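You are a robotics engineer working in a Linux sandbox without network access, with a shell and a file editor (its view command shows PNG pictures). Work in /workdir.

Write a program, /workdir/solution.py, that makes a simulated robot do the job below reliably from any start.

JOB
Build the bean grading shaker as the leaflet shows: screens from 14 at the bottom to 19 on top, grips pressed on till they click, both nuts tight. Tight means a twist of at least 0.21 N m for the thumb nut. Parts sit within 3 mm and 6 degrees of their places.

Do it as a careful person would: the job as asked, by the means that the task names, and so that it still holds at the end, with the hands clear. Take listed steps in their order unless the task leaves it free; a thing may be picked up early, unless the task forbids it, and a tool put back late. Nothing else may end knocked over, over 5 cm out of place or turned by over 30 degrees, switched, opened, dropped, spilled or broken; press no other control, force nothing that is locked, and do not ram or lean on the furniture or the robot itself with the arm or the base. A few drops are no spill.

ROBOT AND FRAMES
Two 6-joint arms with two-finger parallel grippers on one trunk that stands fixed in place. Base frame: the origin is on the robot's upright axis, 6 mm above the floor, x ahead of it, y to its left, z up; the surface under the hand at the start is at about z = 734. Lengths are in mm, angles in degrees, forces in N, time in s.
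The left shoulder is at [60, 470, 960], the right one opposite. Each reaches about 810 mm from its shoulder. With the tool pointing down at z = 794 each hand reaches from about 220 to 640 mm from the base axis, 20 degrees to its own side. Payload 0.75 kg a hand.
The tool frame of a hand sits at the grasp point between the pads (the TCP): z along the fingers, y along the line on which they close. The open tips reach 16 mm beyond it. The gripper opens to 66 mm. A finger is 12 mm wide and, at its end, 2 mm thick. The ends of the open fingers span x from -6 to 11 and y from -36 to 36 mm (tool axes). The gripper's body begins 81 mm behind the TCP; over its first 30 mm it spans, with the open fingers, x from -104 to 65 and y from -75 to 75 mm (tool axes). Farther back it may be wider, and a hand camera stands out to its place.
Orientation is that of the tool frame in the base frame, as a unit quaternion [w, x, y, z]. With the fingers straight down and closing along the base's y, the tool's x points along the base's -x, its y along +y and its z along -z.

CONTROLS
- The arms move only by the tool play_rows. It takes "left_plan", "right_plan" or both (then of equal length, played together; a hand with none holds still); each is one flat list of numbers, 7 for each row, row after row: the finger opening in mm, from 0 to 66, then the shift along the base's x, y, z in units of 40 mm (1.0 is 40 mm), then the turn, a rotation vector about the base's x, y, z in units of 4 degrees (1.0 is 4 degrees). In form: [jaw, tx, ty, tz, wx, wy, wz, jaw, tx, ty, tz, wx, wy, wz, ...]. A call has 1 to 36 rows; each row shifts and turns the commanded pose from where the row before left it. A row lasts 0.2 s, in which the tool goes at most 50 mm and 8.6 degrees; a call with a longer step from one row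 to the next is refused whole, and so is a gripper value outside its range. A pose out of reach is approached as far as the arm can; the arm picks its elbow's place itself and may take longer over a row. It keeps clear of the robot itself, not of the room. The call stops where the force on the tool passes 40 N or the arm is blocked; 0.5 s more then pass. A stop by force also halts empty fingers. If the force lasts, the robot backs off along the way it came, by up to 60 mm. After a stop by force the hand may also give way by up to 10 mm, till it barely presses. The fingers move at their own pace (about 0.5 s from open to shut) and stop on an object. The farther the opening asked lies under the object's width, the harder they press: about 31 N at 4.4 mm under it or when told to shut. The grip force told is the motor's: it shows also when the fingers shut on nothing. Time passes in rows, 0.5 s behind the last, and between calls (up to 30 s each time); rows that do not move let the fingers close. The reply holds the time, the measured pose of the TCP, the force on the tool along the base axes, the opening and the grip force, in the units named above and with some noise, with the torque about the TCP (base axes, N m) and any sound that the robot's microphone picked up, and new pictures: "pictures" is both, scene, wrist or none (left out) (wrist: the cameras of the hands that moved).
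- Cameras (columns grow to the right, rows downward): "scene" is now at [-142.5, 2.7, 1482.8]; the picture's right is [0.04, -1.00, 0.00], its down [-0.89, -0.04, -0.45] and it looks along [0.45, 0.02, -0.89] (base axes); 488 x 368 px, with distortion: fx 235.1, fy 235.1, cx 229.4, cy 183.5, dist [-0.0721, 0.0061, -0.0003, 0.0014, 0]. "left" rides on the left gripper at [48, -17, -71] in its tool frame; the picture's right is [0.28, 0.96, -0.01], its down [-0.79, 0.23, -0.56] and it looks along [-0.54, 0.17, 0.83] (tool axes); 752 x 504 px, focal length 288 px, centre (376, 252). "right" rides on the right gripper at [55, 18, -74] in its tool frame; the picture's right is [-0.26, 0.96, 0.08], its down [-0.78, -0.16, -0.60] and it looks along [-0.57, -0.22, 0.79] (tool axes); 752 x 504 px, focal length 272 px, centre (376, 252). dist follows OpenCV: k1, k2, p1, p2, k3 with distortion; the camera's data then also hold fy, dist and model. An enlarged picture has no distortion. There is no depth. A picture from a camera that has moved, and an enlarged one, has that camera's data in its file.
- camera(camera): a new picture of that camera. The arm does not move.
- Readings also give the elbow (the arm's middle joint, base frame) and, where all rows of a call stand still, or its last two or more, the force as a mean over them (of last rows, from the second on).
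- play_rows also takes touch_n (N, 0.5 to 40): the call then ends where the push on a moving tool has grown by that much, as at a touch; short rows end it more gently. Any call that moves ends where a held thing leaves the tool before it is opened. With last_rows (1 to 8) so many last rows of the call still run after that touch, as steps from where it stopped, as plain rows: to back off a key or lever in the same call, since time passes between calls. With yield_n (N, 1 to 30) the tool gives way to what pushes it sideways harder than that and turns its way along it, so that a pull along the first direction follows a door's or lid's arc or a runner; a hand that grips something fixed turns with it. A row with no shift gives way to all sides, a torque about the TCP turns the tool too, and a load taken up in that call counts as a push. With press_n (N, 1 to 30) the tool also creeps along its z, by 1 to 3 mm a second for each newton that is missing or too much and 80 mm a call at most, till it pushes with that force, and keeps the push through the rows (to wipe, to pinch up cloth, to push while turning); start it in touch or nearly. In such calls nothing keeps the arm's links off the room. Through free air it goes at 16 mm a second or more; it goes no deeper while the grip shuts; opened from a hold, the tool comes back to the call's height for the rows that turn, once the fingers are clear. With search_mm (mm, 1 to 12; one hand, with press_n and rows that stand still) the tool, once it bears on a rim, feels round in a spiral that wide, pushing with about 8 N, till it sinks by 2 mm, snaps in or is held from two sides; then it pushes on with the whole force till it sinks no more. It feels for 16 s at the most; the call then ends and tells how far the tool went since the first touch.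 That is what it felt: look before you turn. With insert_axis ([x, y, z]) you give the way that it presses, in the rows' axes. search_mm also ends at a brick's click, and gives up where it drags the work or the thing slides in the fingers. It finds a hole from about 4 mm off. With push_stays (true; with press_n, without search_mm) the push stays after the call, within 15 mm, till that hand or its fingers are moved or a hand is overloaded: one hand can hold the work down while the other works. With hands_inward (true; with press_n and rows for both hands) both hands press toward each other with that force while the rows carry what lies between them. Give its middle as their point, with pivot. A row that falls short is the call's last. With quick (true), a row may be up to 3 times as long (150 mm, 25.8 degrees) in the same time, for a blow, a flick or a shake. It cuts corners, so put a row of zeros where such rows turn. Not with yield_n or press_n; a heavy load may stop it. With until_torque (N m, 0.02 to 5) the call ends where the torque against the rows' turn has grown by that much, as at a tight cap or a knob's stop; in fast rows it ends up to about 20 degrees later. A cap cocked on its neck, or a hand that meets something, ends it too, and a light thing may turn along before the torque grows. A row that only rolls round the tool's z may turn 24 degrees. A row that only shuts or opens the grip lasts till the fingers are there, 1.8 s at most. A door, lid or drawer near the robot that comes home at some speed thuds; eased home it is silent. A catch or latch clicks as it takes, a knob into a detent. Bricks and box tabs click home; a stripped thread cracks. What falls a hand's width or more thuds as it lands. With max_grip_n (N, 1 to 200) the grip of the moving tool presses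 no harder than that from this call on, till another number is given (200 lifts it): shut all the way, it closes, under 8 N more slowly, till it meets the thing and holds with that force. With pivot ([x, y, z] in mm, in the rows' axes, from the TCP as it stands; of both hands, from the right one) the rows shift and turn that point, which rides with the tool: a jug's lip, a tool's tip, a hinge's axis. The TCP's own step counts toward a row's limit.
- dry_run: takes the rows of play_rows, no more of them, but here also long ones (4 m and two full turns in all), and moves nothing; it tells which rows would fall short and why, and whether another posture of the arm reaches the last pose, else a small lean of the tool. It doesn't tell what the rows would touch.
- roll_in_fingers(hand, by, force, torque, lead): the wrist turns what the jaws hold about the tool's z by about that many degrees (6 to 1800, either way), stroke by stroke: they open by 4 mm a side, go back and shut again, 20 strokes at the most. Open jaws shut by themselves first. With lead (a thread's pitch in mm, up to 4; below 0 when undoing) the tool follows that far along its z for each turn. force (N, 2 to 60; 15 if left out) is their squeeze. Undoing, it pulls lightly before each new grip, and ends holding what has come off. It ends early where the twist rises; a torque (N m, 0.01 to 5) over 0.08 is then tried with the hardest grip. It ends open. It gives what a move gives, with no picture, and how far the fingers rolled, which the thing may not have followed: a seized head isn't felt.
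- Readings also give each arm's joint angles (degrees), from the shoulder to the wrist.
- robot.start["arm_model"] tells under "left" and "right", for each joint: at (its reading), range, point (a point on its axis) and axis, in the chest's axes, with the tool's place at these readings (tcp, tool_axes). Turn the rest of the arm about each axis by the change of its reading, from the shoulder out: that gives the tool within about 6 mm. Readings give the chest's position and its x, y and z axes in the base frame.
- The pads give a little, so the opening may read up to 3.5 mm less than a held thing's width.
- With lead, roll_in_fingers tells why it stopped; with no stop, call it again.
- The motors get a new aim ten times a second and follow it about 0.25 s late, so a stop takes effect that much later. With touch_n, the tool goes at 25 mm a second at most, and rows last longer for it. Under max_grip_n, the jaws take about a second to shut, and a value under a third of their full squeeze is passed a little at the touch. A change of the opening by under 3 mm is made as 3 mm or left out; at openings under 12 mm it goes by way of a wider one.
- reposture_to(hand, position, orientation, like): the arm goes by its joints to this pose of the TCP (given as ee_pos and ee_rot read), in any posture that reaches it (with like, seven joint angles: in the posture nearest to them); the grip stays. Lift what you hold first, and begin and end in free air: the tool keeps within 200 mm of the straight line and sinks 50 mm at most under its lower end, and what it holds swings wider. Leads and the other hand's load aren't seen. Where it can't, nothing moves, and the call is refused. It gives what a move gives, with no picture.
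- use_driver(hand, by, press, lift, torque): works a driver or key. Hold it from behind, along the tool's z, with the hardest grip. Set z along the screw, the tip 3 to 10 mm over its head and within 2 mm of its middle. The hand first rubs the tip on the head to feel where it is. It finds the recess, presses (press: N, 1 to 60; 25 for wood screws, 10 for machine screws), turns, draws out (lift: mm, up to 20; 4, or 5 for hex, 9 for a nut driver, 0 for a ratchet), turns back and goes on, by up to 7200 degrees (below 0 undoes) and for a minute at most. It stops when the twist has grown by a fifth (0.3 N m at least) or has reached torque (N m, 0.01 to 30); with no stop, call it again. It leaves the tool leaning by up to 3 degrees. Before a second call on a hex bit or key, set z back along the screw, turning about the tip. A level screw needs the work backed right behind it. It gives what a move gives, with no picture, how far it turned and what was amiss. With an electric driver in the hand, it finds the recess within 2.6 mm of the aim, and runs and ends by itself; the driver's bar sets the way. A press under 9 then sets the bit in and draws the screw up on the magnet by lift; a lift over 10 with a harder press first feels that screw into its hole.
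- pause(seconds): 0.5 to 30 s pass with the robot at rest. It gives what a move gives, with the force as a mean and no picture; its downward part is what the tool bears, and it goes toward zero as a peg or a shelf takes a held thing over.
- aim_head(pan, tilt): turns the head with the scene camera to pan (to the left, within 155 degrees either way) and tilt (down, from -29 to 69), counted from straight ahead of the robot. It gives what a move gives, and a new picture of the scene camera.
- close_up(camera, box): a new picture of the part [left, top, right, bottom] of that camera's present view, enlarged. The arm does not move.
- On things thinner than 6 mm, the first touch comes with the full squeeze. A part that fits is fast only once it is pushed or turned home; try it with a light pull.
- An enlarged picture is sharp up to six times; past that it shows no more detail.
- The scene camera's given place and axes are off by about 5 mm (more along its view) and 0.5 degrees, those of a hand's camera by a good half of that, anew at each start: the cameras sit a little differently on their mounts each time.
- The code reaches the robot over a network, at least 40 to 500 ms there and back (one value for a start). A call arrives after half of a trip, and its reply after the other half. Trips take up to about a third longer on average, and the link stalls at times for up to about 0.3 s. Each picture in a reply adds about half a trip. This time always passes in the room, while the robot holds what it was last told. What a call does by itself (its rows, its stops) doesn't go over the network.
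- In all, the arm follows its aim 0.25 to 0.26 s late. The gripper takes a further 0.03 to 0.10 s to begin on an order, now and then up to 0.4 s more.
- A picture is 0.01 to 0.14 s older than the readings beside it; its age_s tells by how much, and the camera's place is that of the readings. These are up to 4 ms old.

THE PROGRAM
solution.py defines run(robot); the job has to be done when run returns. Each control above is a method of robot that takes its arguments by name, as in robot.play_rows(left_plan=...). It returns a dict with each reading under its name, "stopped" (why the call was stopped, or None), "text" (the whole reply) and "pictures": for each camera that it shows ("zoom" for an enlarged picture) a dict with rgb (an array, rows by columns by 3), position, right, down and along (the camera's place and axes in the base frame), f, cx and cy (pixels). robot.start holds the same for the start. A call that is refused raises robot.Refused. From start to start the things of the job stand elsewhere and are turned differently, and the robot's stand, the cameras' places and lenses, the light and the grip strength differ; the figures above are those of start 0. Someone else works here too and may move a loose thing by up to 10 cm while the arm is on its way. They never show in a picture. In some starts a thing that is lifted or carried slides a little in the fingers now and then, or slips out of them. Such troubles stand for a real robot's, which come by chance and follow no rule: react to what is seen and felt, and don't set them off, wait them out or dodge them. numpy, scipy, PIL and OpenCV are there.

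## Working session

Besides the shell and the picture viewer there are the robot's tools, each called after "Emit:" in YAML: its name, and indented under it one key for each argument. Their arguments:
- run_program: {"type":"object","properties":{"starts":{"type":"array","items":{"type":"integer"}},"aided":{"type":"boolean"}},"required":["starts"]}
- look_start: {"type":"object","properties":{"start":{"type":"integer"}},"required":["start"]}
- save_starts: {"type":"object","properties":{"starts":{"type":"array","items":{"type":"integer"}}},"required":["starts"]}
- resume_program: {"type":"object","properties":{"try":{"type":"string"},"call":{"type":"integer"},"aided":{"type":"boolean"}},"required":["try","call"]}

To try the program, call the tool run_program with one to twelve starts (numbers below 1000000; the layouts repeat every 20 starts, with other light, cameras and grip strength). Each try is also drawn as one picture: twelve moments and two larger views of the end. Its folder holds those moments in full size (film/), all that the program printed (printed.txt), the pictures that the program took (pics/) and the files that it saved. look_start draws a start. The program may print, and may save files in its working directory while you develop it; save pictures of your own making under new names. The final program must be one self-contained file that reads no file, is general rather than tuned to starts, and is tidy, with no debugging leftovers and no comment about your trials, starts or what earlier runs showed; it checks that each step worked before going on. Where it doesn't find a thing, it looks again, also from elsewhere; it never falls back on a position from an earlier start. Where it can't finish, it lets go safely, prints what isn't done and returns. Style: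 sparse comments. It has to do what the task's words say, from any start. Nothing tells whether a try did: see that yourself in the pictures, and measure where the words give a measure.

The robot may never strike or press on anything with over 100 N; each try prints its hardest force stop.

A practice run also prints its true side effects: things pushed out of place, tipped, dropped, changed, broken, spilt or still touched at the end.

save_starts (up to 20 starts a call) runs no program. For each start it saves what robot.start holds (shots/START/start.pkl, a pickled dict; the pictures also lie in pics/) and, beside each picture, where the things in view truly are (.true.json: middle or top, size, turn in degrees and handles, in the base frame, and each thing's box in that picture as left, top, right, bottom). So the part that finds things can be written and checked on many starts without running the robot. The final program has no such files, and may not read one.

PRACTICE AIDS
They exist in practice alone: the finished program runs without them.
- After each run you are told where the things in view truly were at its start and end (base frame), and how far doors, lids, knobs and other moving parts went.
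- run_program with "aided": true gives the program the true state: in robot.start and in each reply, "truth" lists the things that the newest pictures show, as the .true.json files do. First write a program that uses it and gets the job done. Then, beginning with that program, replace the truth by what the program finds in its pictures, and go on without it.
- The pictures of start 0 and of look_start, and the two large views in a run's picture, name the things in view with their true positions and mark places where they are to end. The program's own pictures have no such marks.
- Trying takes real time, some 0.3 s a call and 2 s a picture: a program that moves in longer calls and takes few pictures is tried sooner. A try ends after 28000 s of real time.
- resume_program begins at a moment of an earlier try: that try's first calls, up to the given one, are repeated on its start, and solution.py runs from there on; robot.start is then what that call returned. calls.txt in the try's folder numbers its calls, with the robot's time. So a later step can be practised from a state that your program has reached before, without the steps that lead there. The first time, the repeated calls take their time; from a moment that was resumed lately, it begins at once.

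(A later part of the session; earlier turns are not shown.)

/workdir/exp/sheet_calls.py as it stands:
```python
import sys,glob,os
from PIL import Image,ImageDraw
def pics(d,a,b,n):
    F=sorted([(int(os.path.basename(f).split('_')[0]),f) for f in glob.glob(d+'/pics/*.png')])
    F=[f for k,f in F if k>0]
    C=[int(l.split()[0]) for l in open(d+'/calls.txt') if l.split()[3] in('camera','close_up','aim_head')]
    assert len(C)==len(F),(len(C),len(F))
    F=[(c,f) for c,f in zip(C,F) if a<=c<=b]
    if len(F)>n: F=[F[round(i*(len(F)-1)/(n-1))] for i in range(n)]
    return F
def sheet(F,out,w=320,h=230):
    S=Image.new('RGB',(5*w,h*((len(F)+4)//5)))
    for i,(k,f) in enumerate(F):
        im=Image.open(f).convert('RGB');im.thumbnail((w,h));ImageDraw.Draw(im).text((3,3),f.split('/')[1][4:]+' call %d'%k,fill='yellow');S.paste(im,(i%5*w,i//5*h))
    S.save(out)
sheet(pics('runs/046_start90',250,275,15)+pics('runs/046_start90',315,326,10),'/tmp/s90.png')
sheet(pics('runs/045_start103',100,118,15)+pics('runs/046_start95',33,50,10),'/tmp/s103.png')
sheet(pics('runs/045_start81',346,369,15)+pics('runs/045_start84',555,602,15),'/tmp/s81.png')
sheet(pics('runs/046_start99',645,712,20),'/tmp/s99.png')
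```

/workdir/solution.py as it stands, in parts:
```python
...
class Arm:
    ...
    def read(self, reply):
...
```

View /tmp/s90.png

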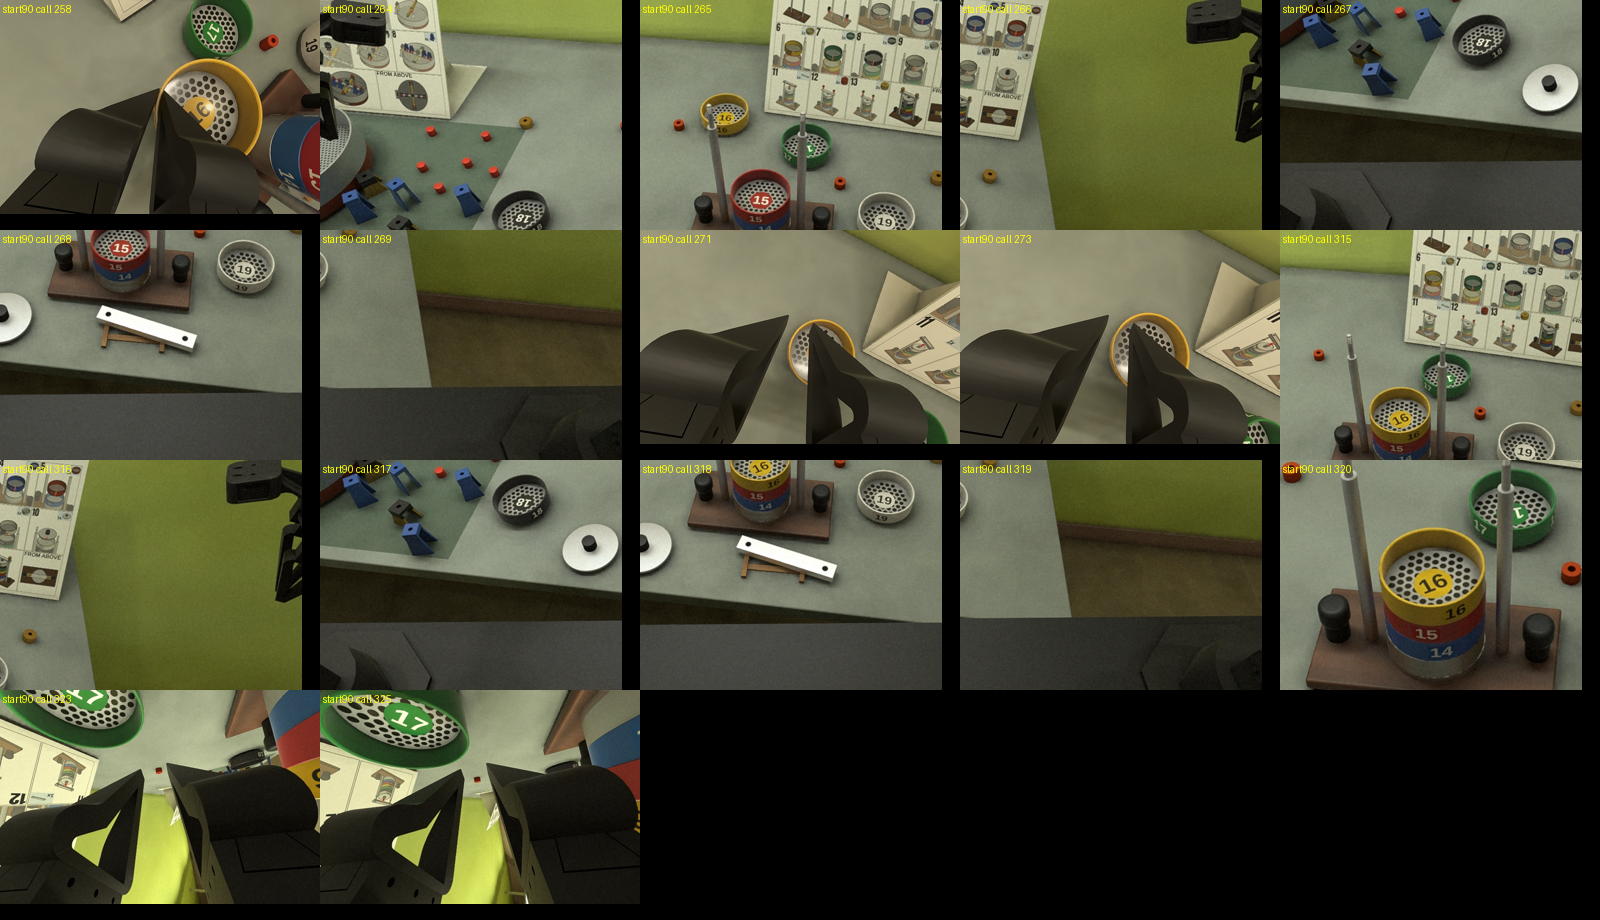

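View /tmp/s103.png

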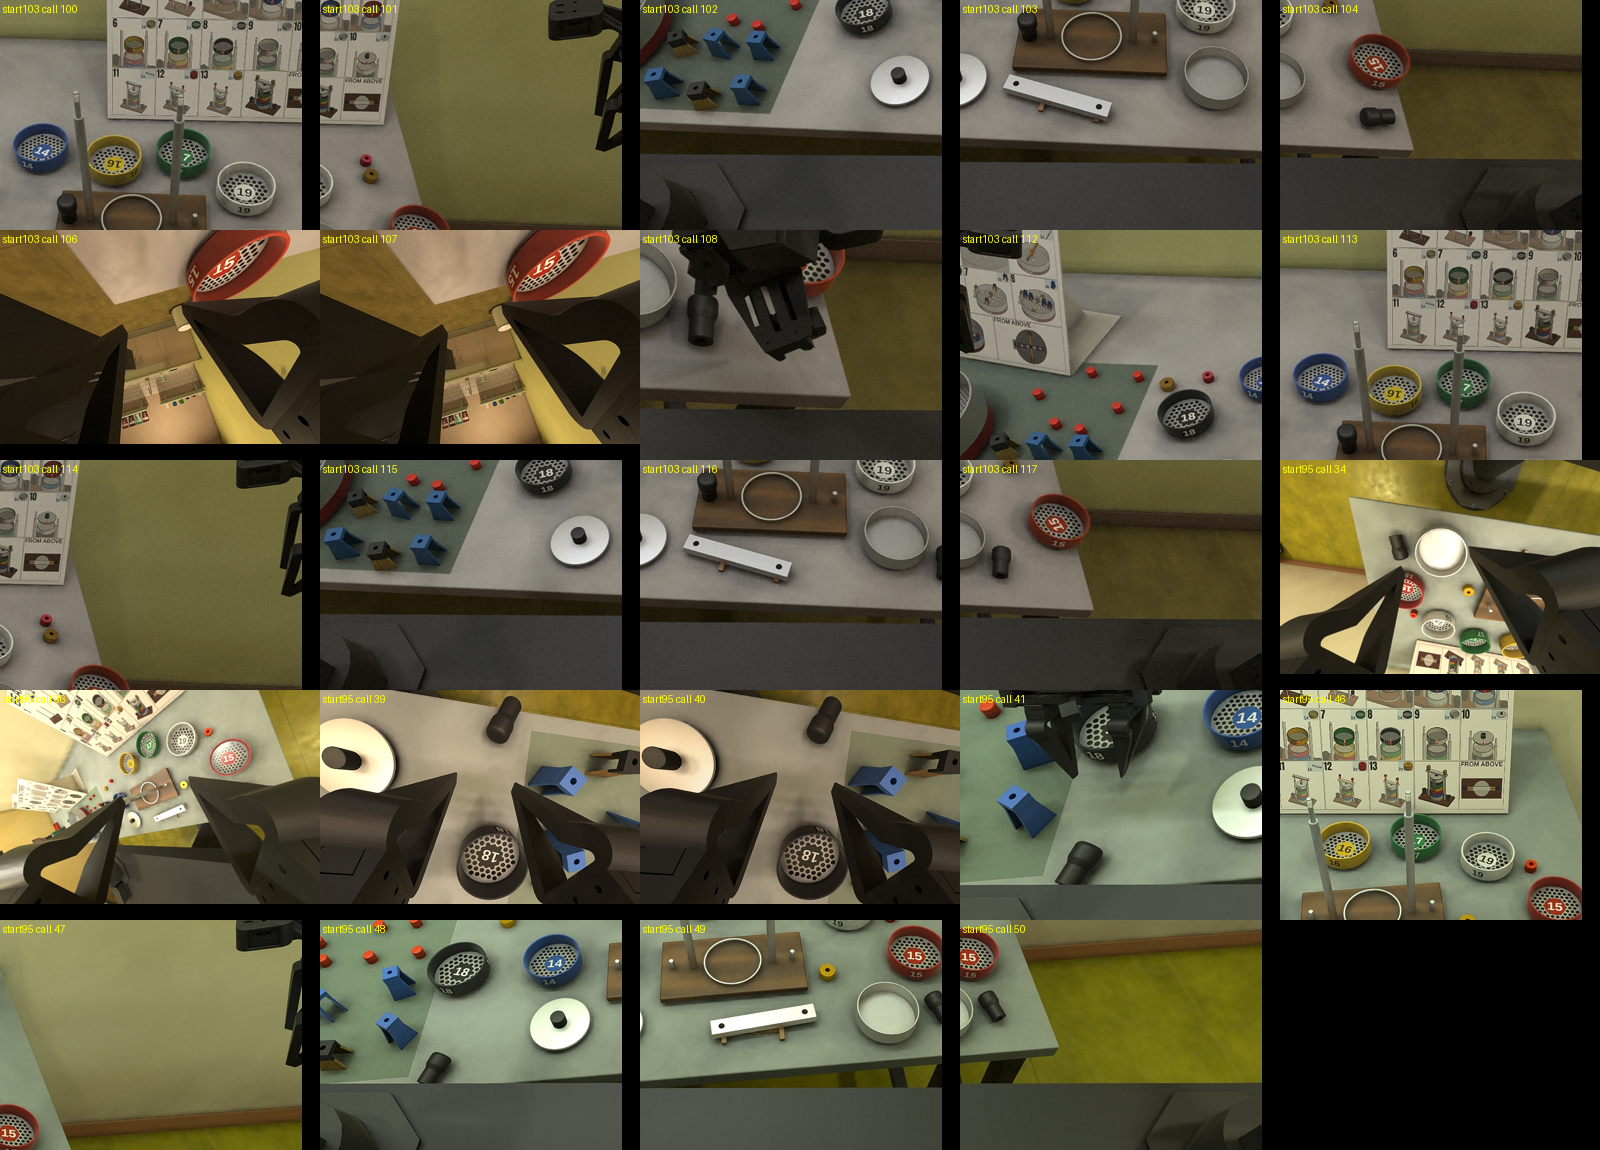

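View /tmp/s81.png

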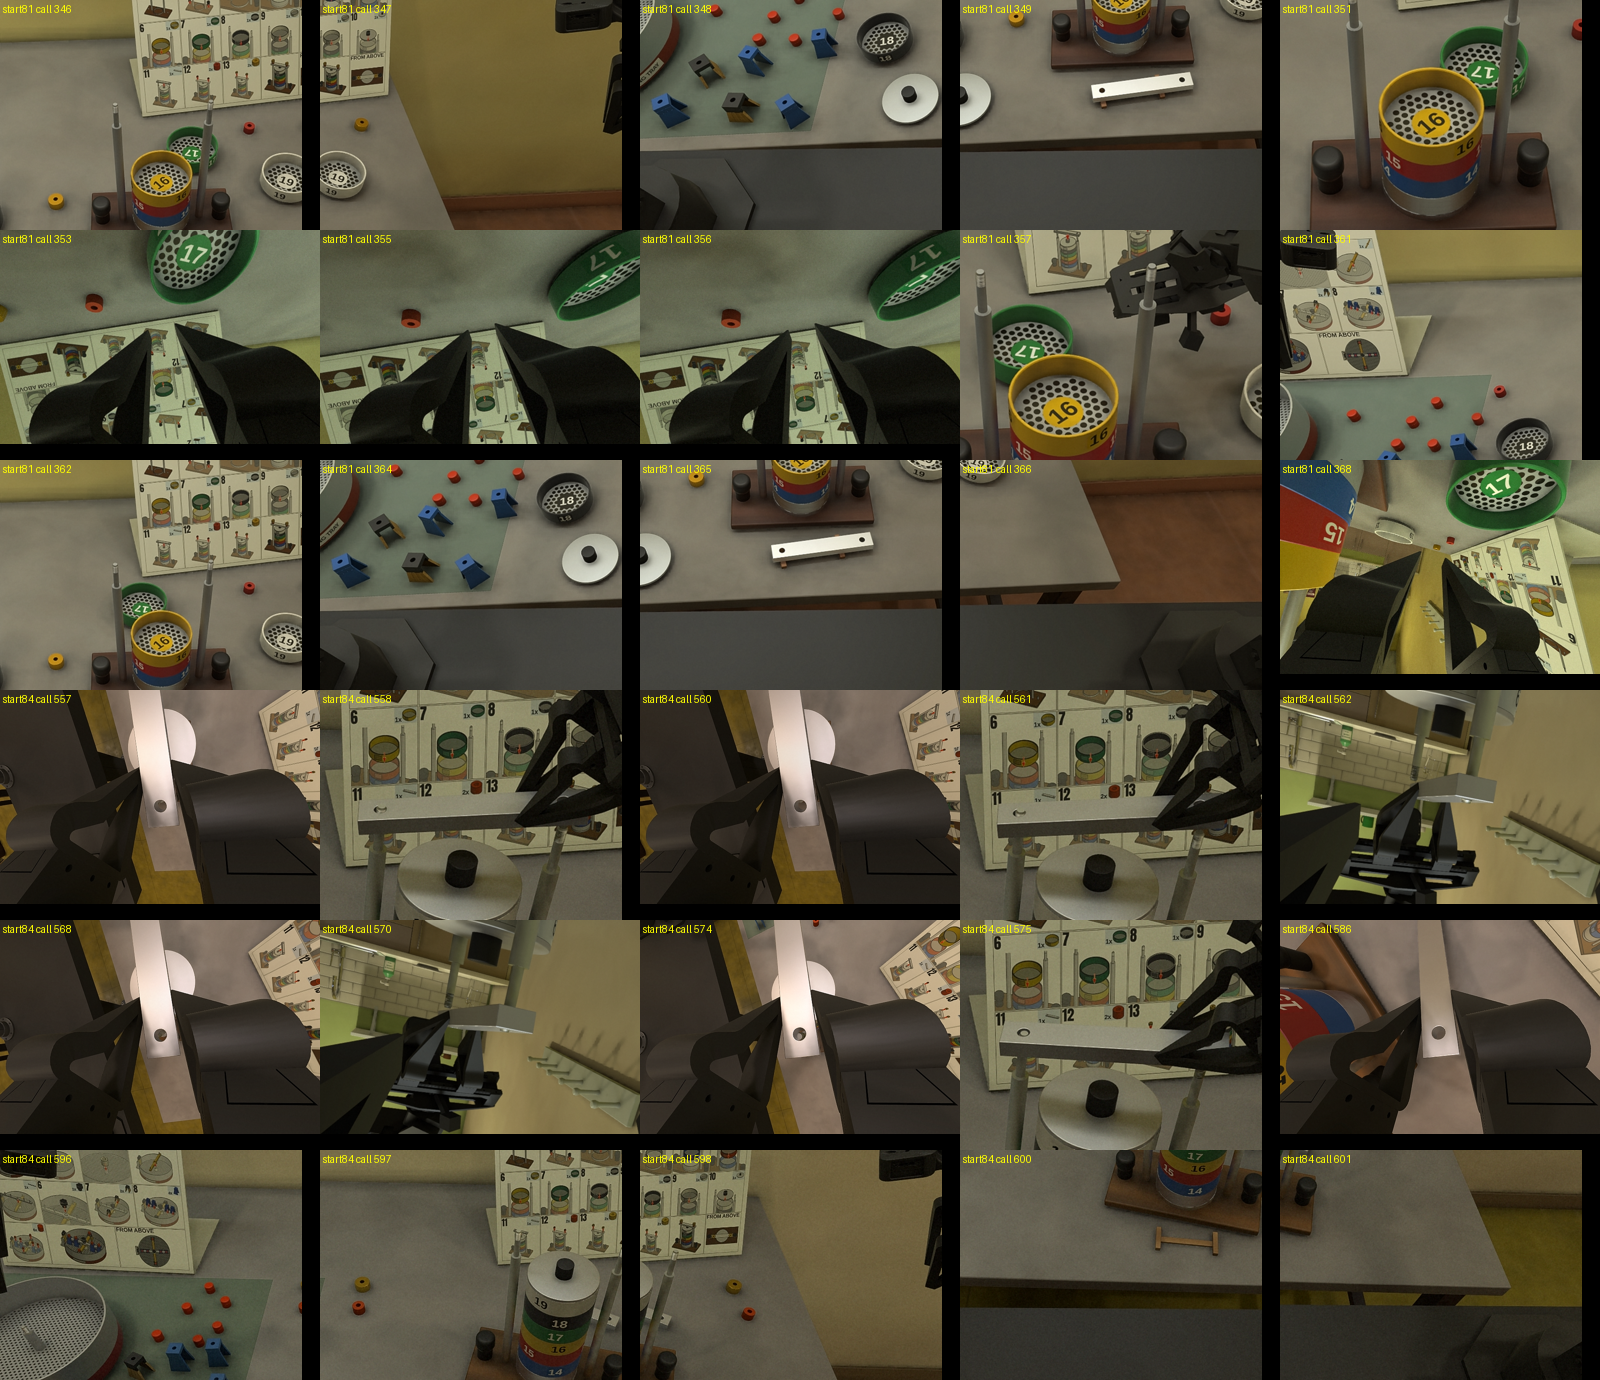

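View /tmp/s99.png

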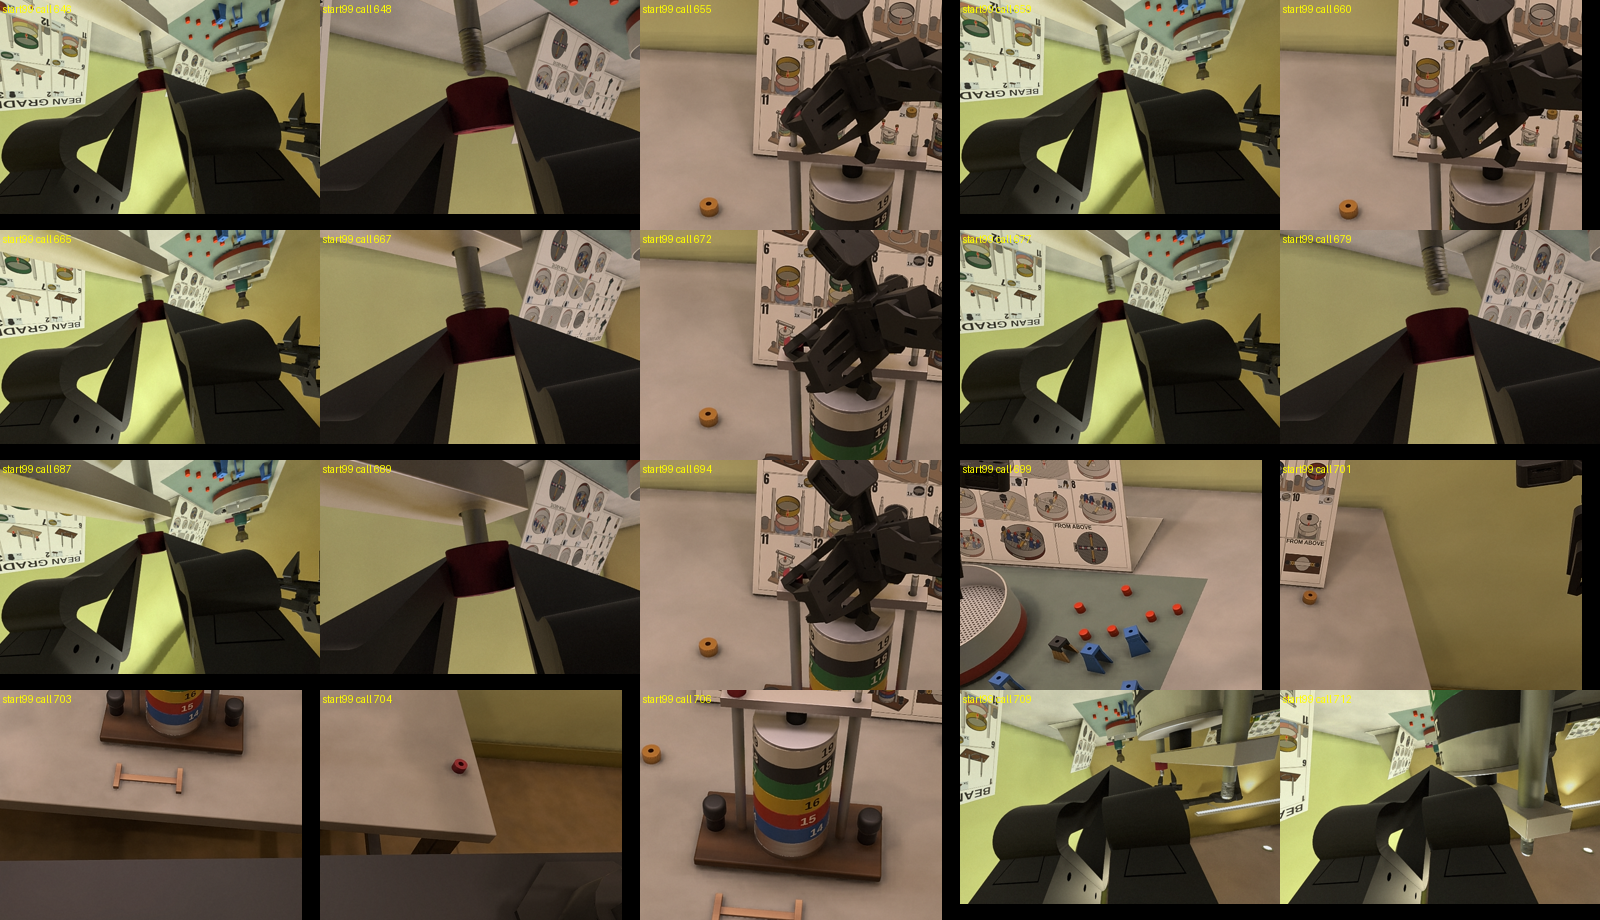

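```bash
cd /workdir && python3 - <<'E'
src=open('exp/sheet_calls.py').read().split("sheet(pics(")[0]
exec(src)
F=[]
for c in (205,250,293,333,374,417,457,498,539,588): F+=pics('runs/046_start99',c+6,c+6,1) or pics('runs/046_start99',c+1,c+1,1)
F+=pics('runs/045_start92',562,562,1)+pics('runs/045_start92',572,576,2)+pics('runs/045_start92',589,589,1)+pics('runs/045_start92',594,594,1)
sheet(F,'/tmp/s99.png')
E
cmp solution.py runs/046_start99/solution.py && cmp solution.py runs/045_start93/solution.py && echo same; grep -n "^import\|^from\|print(" solution.py
```

```text
same
2:from contextlib import suppress
3:from copy import copy
4:from functools import cached_property
5:from itertools import product
7:import cv2
8:import numpy as np
9:from scipy.ndimage import binary_erosion, binary_opening
10:from scipy.sparse.csgraph import dijkstra
11:from scipy.spatial import ConvexHull, KDTree
12:from scipy.spatial.distance import cdist
13:from scipy.spatial.transform import Rotation
2009:        print(f'All parts are on, but these sit over {TOLERANCE} mm off: {off}.' if off else 'The shaker is built.')
2014:        print(f'Stopped: {trouble}. Not mounted: {missing or "nothing"}.')
```

View /tmp/s99.png

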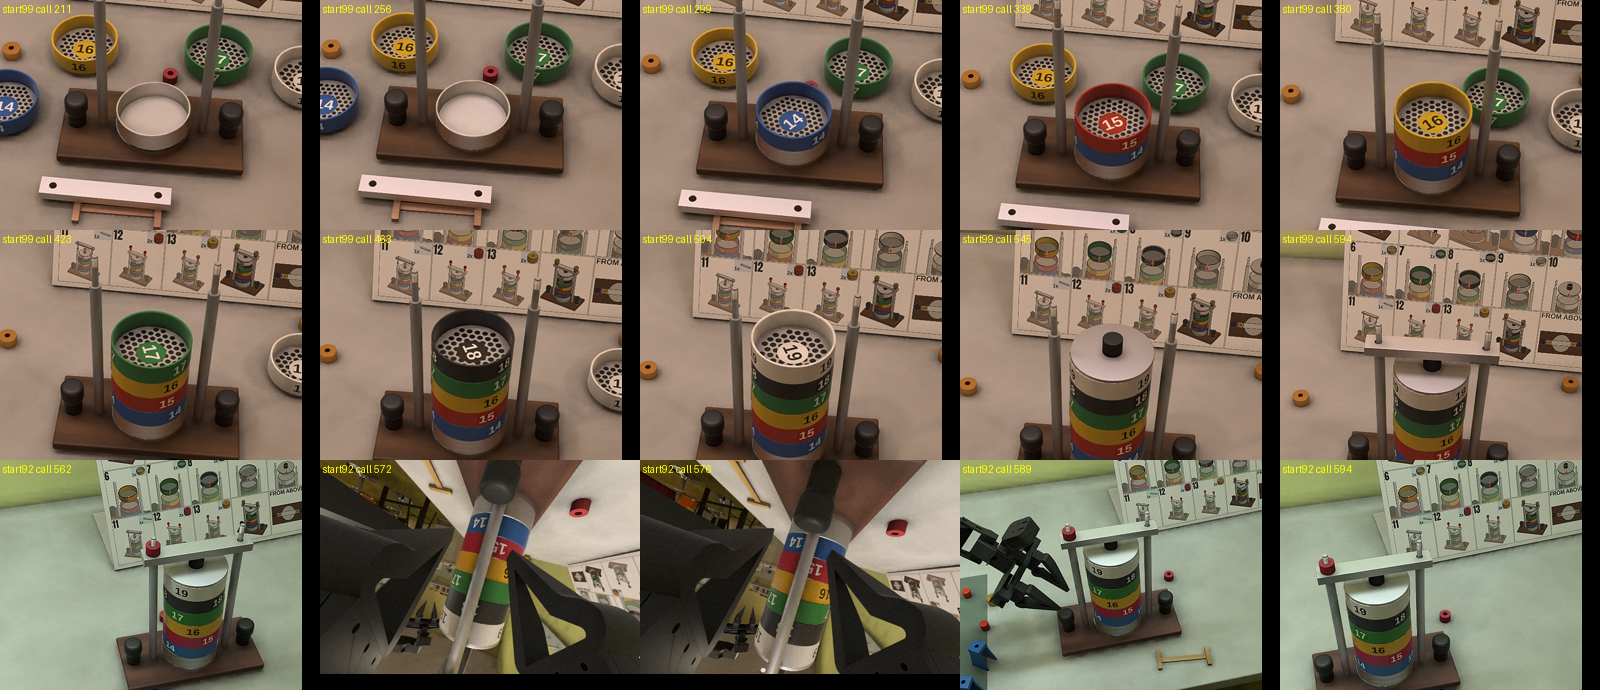

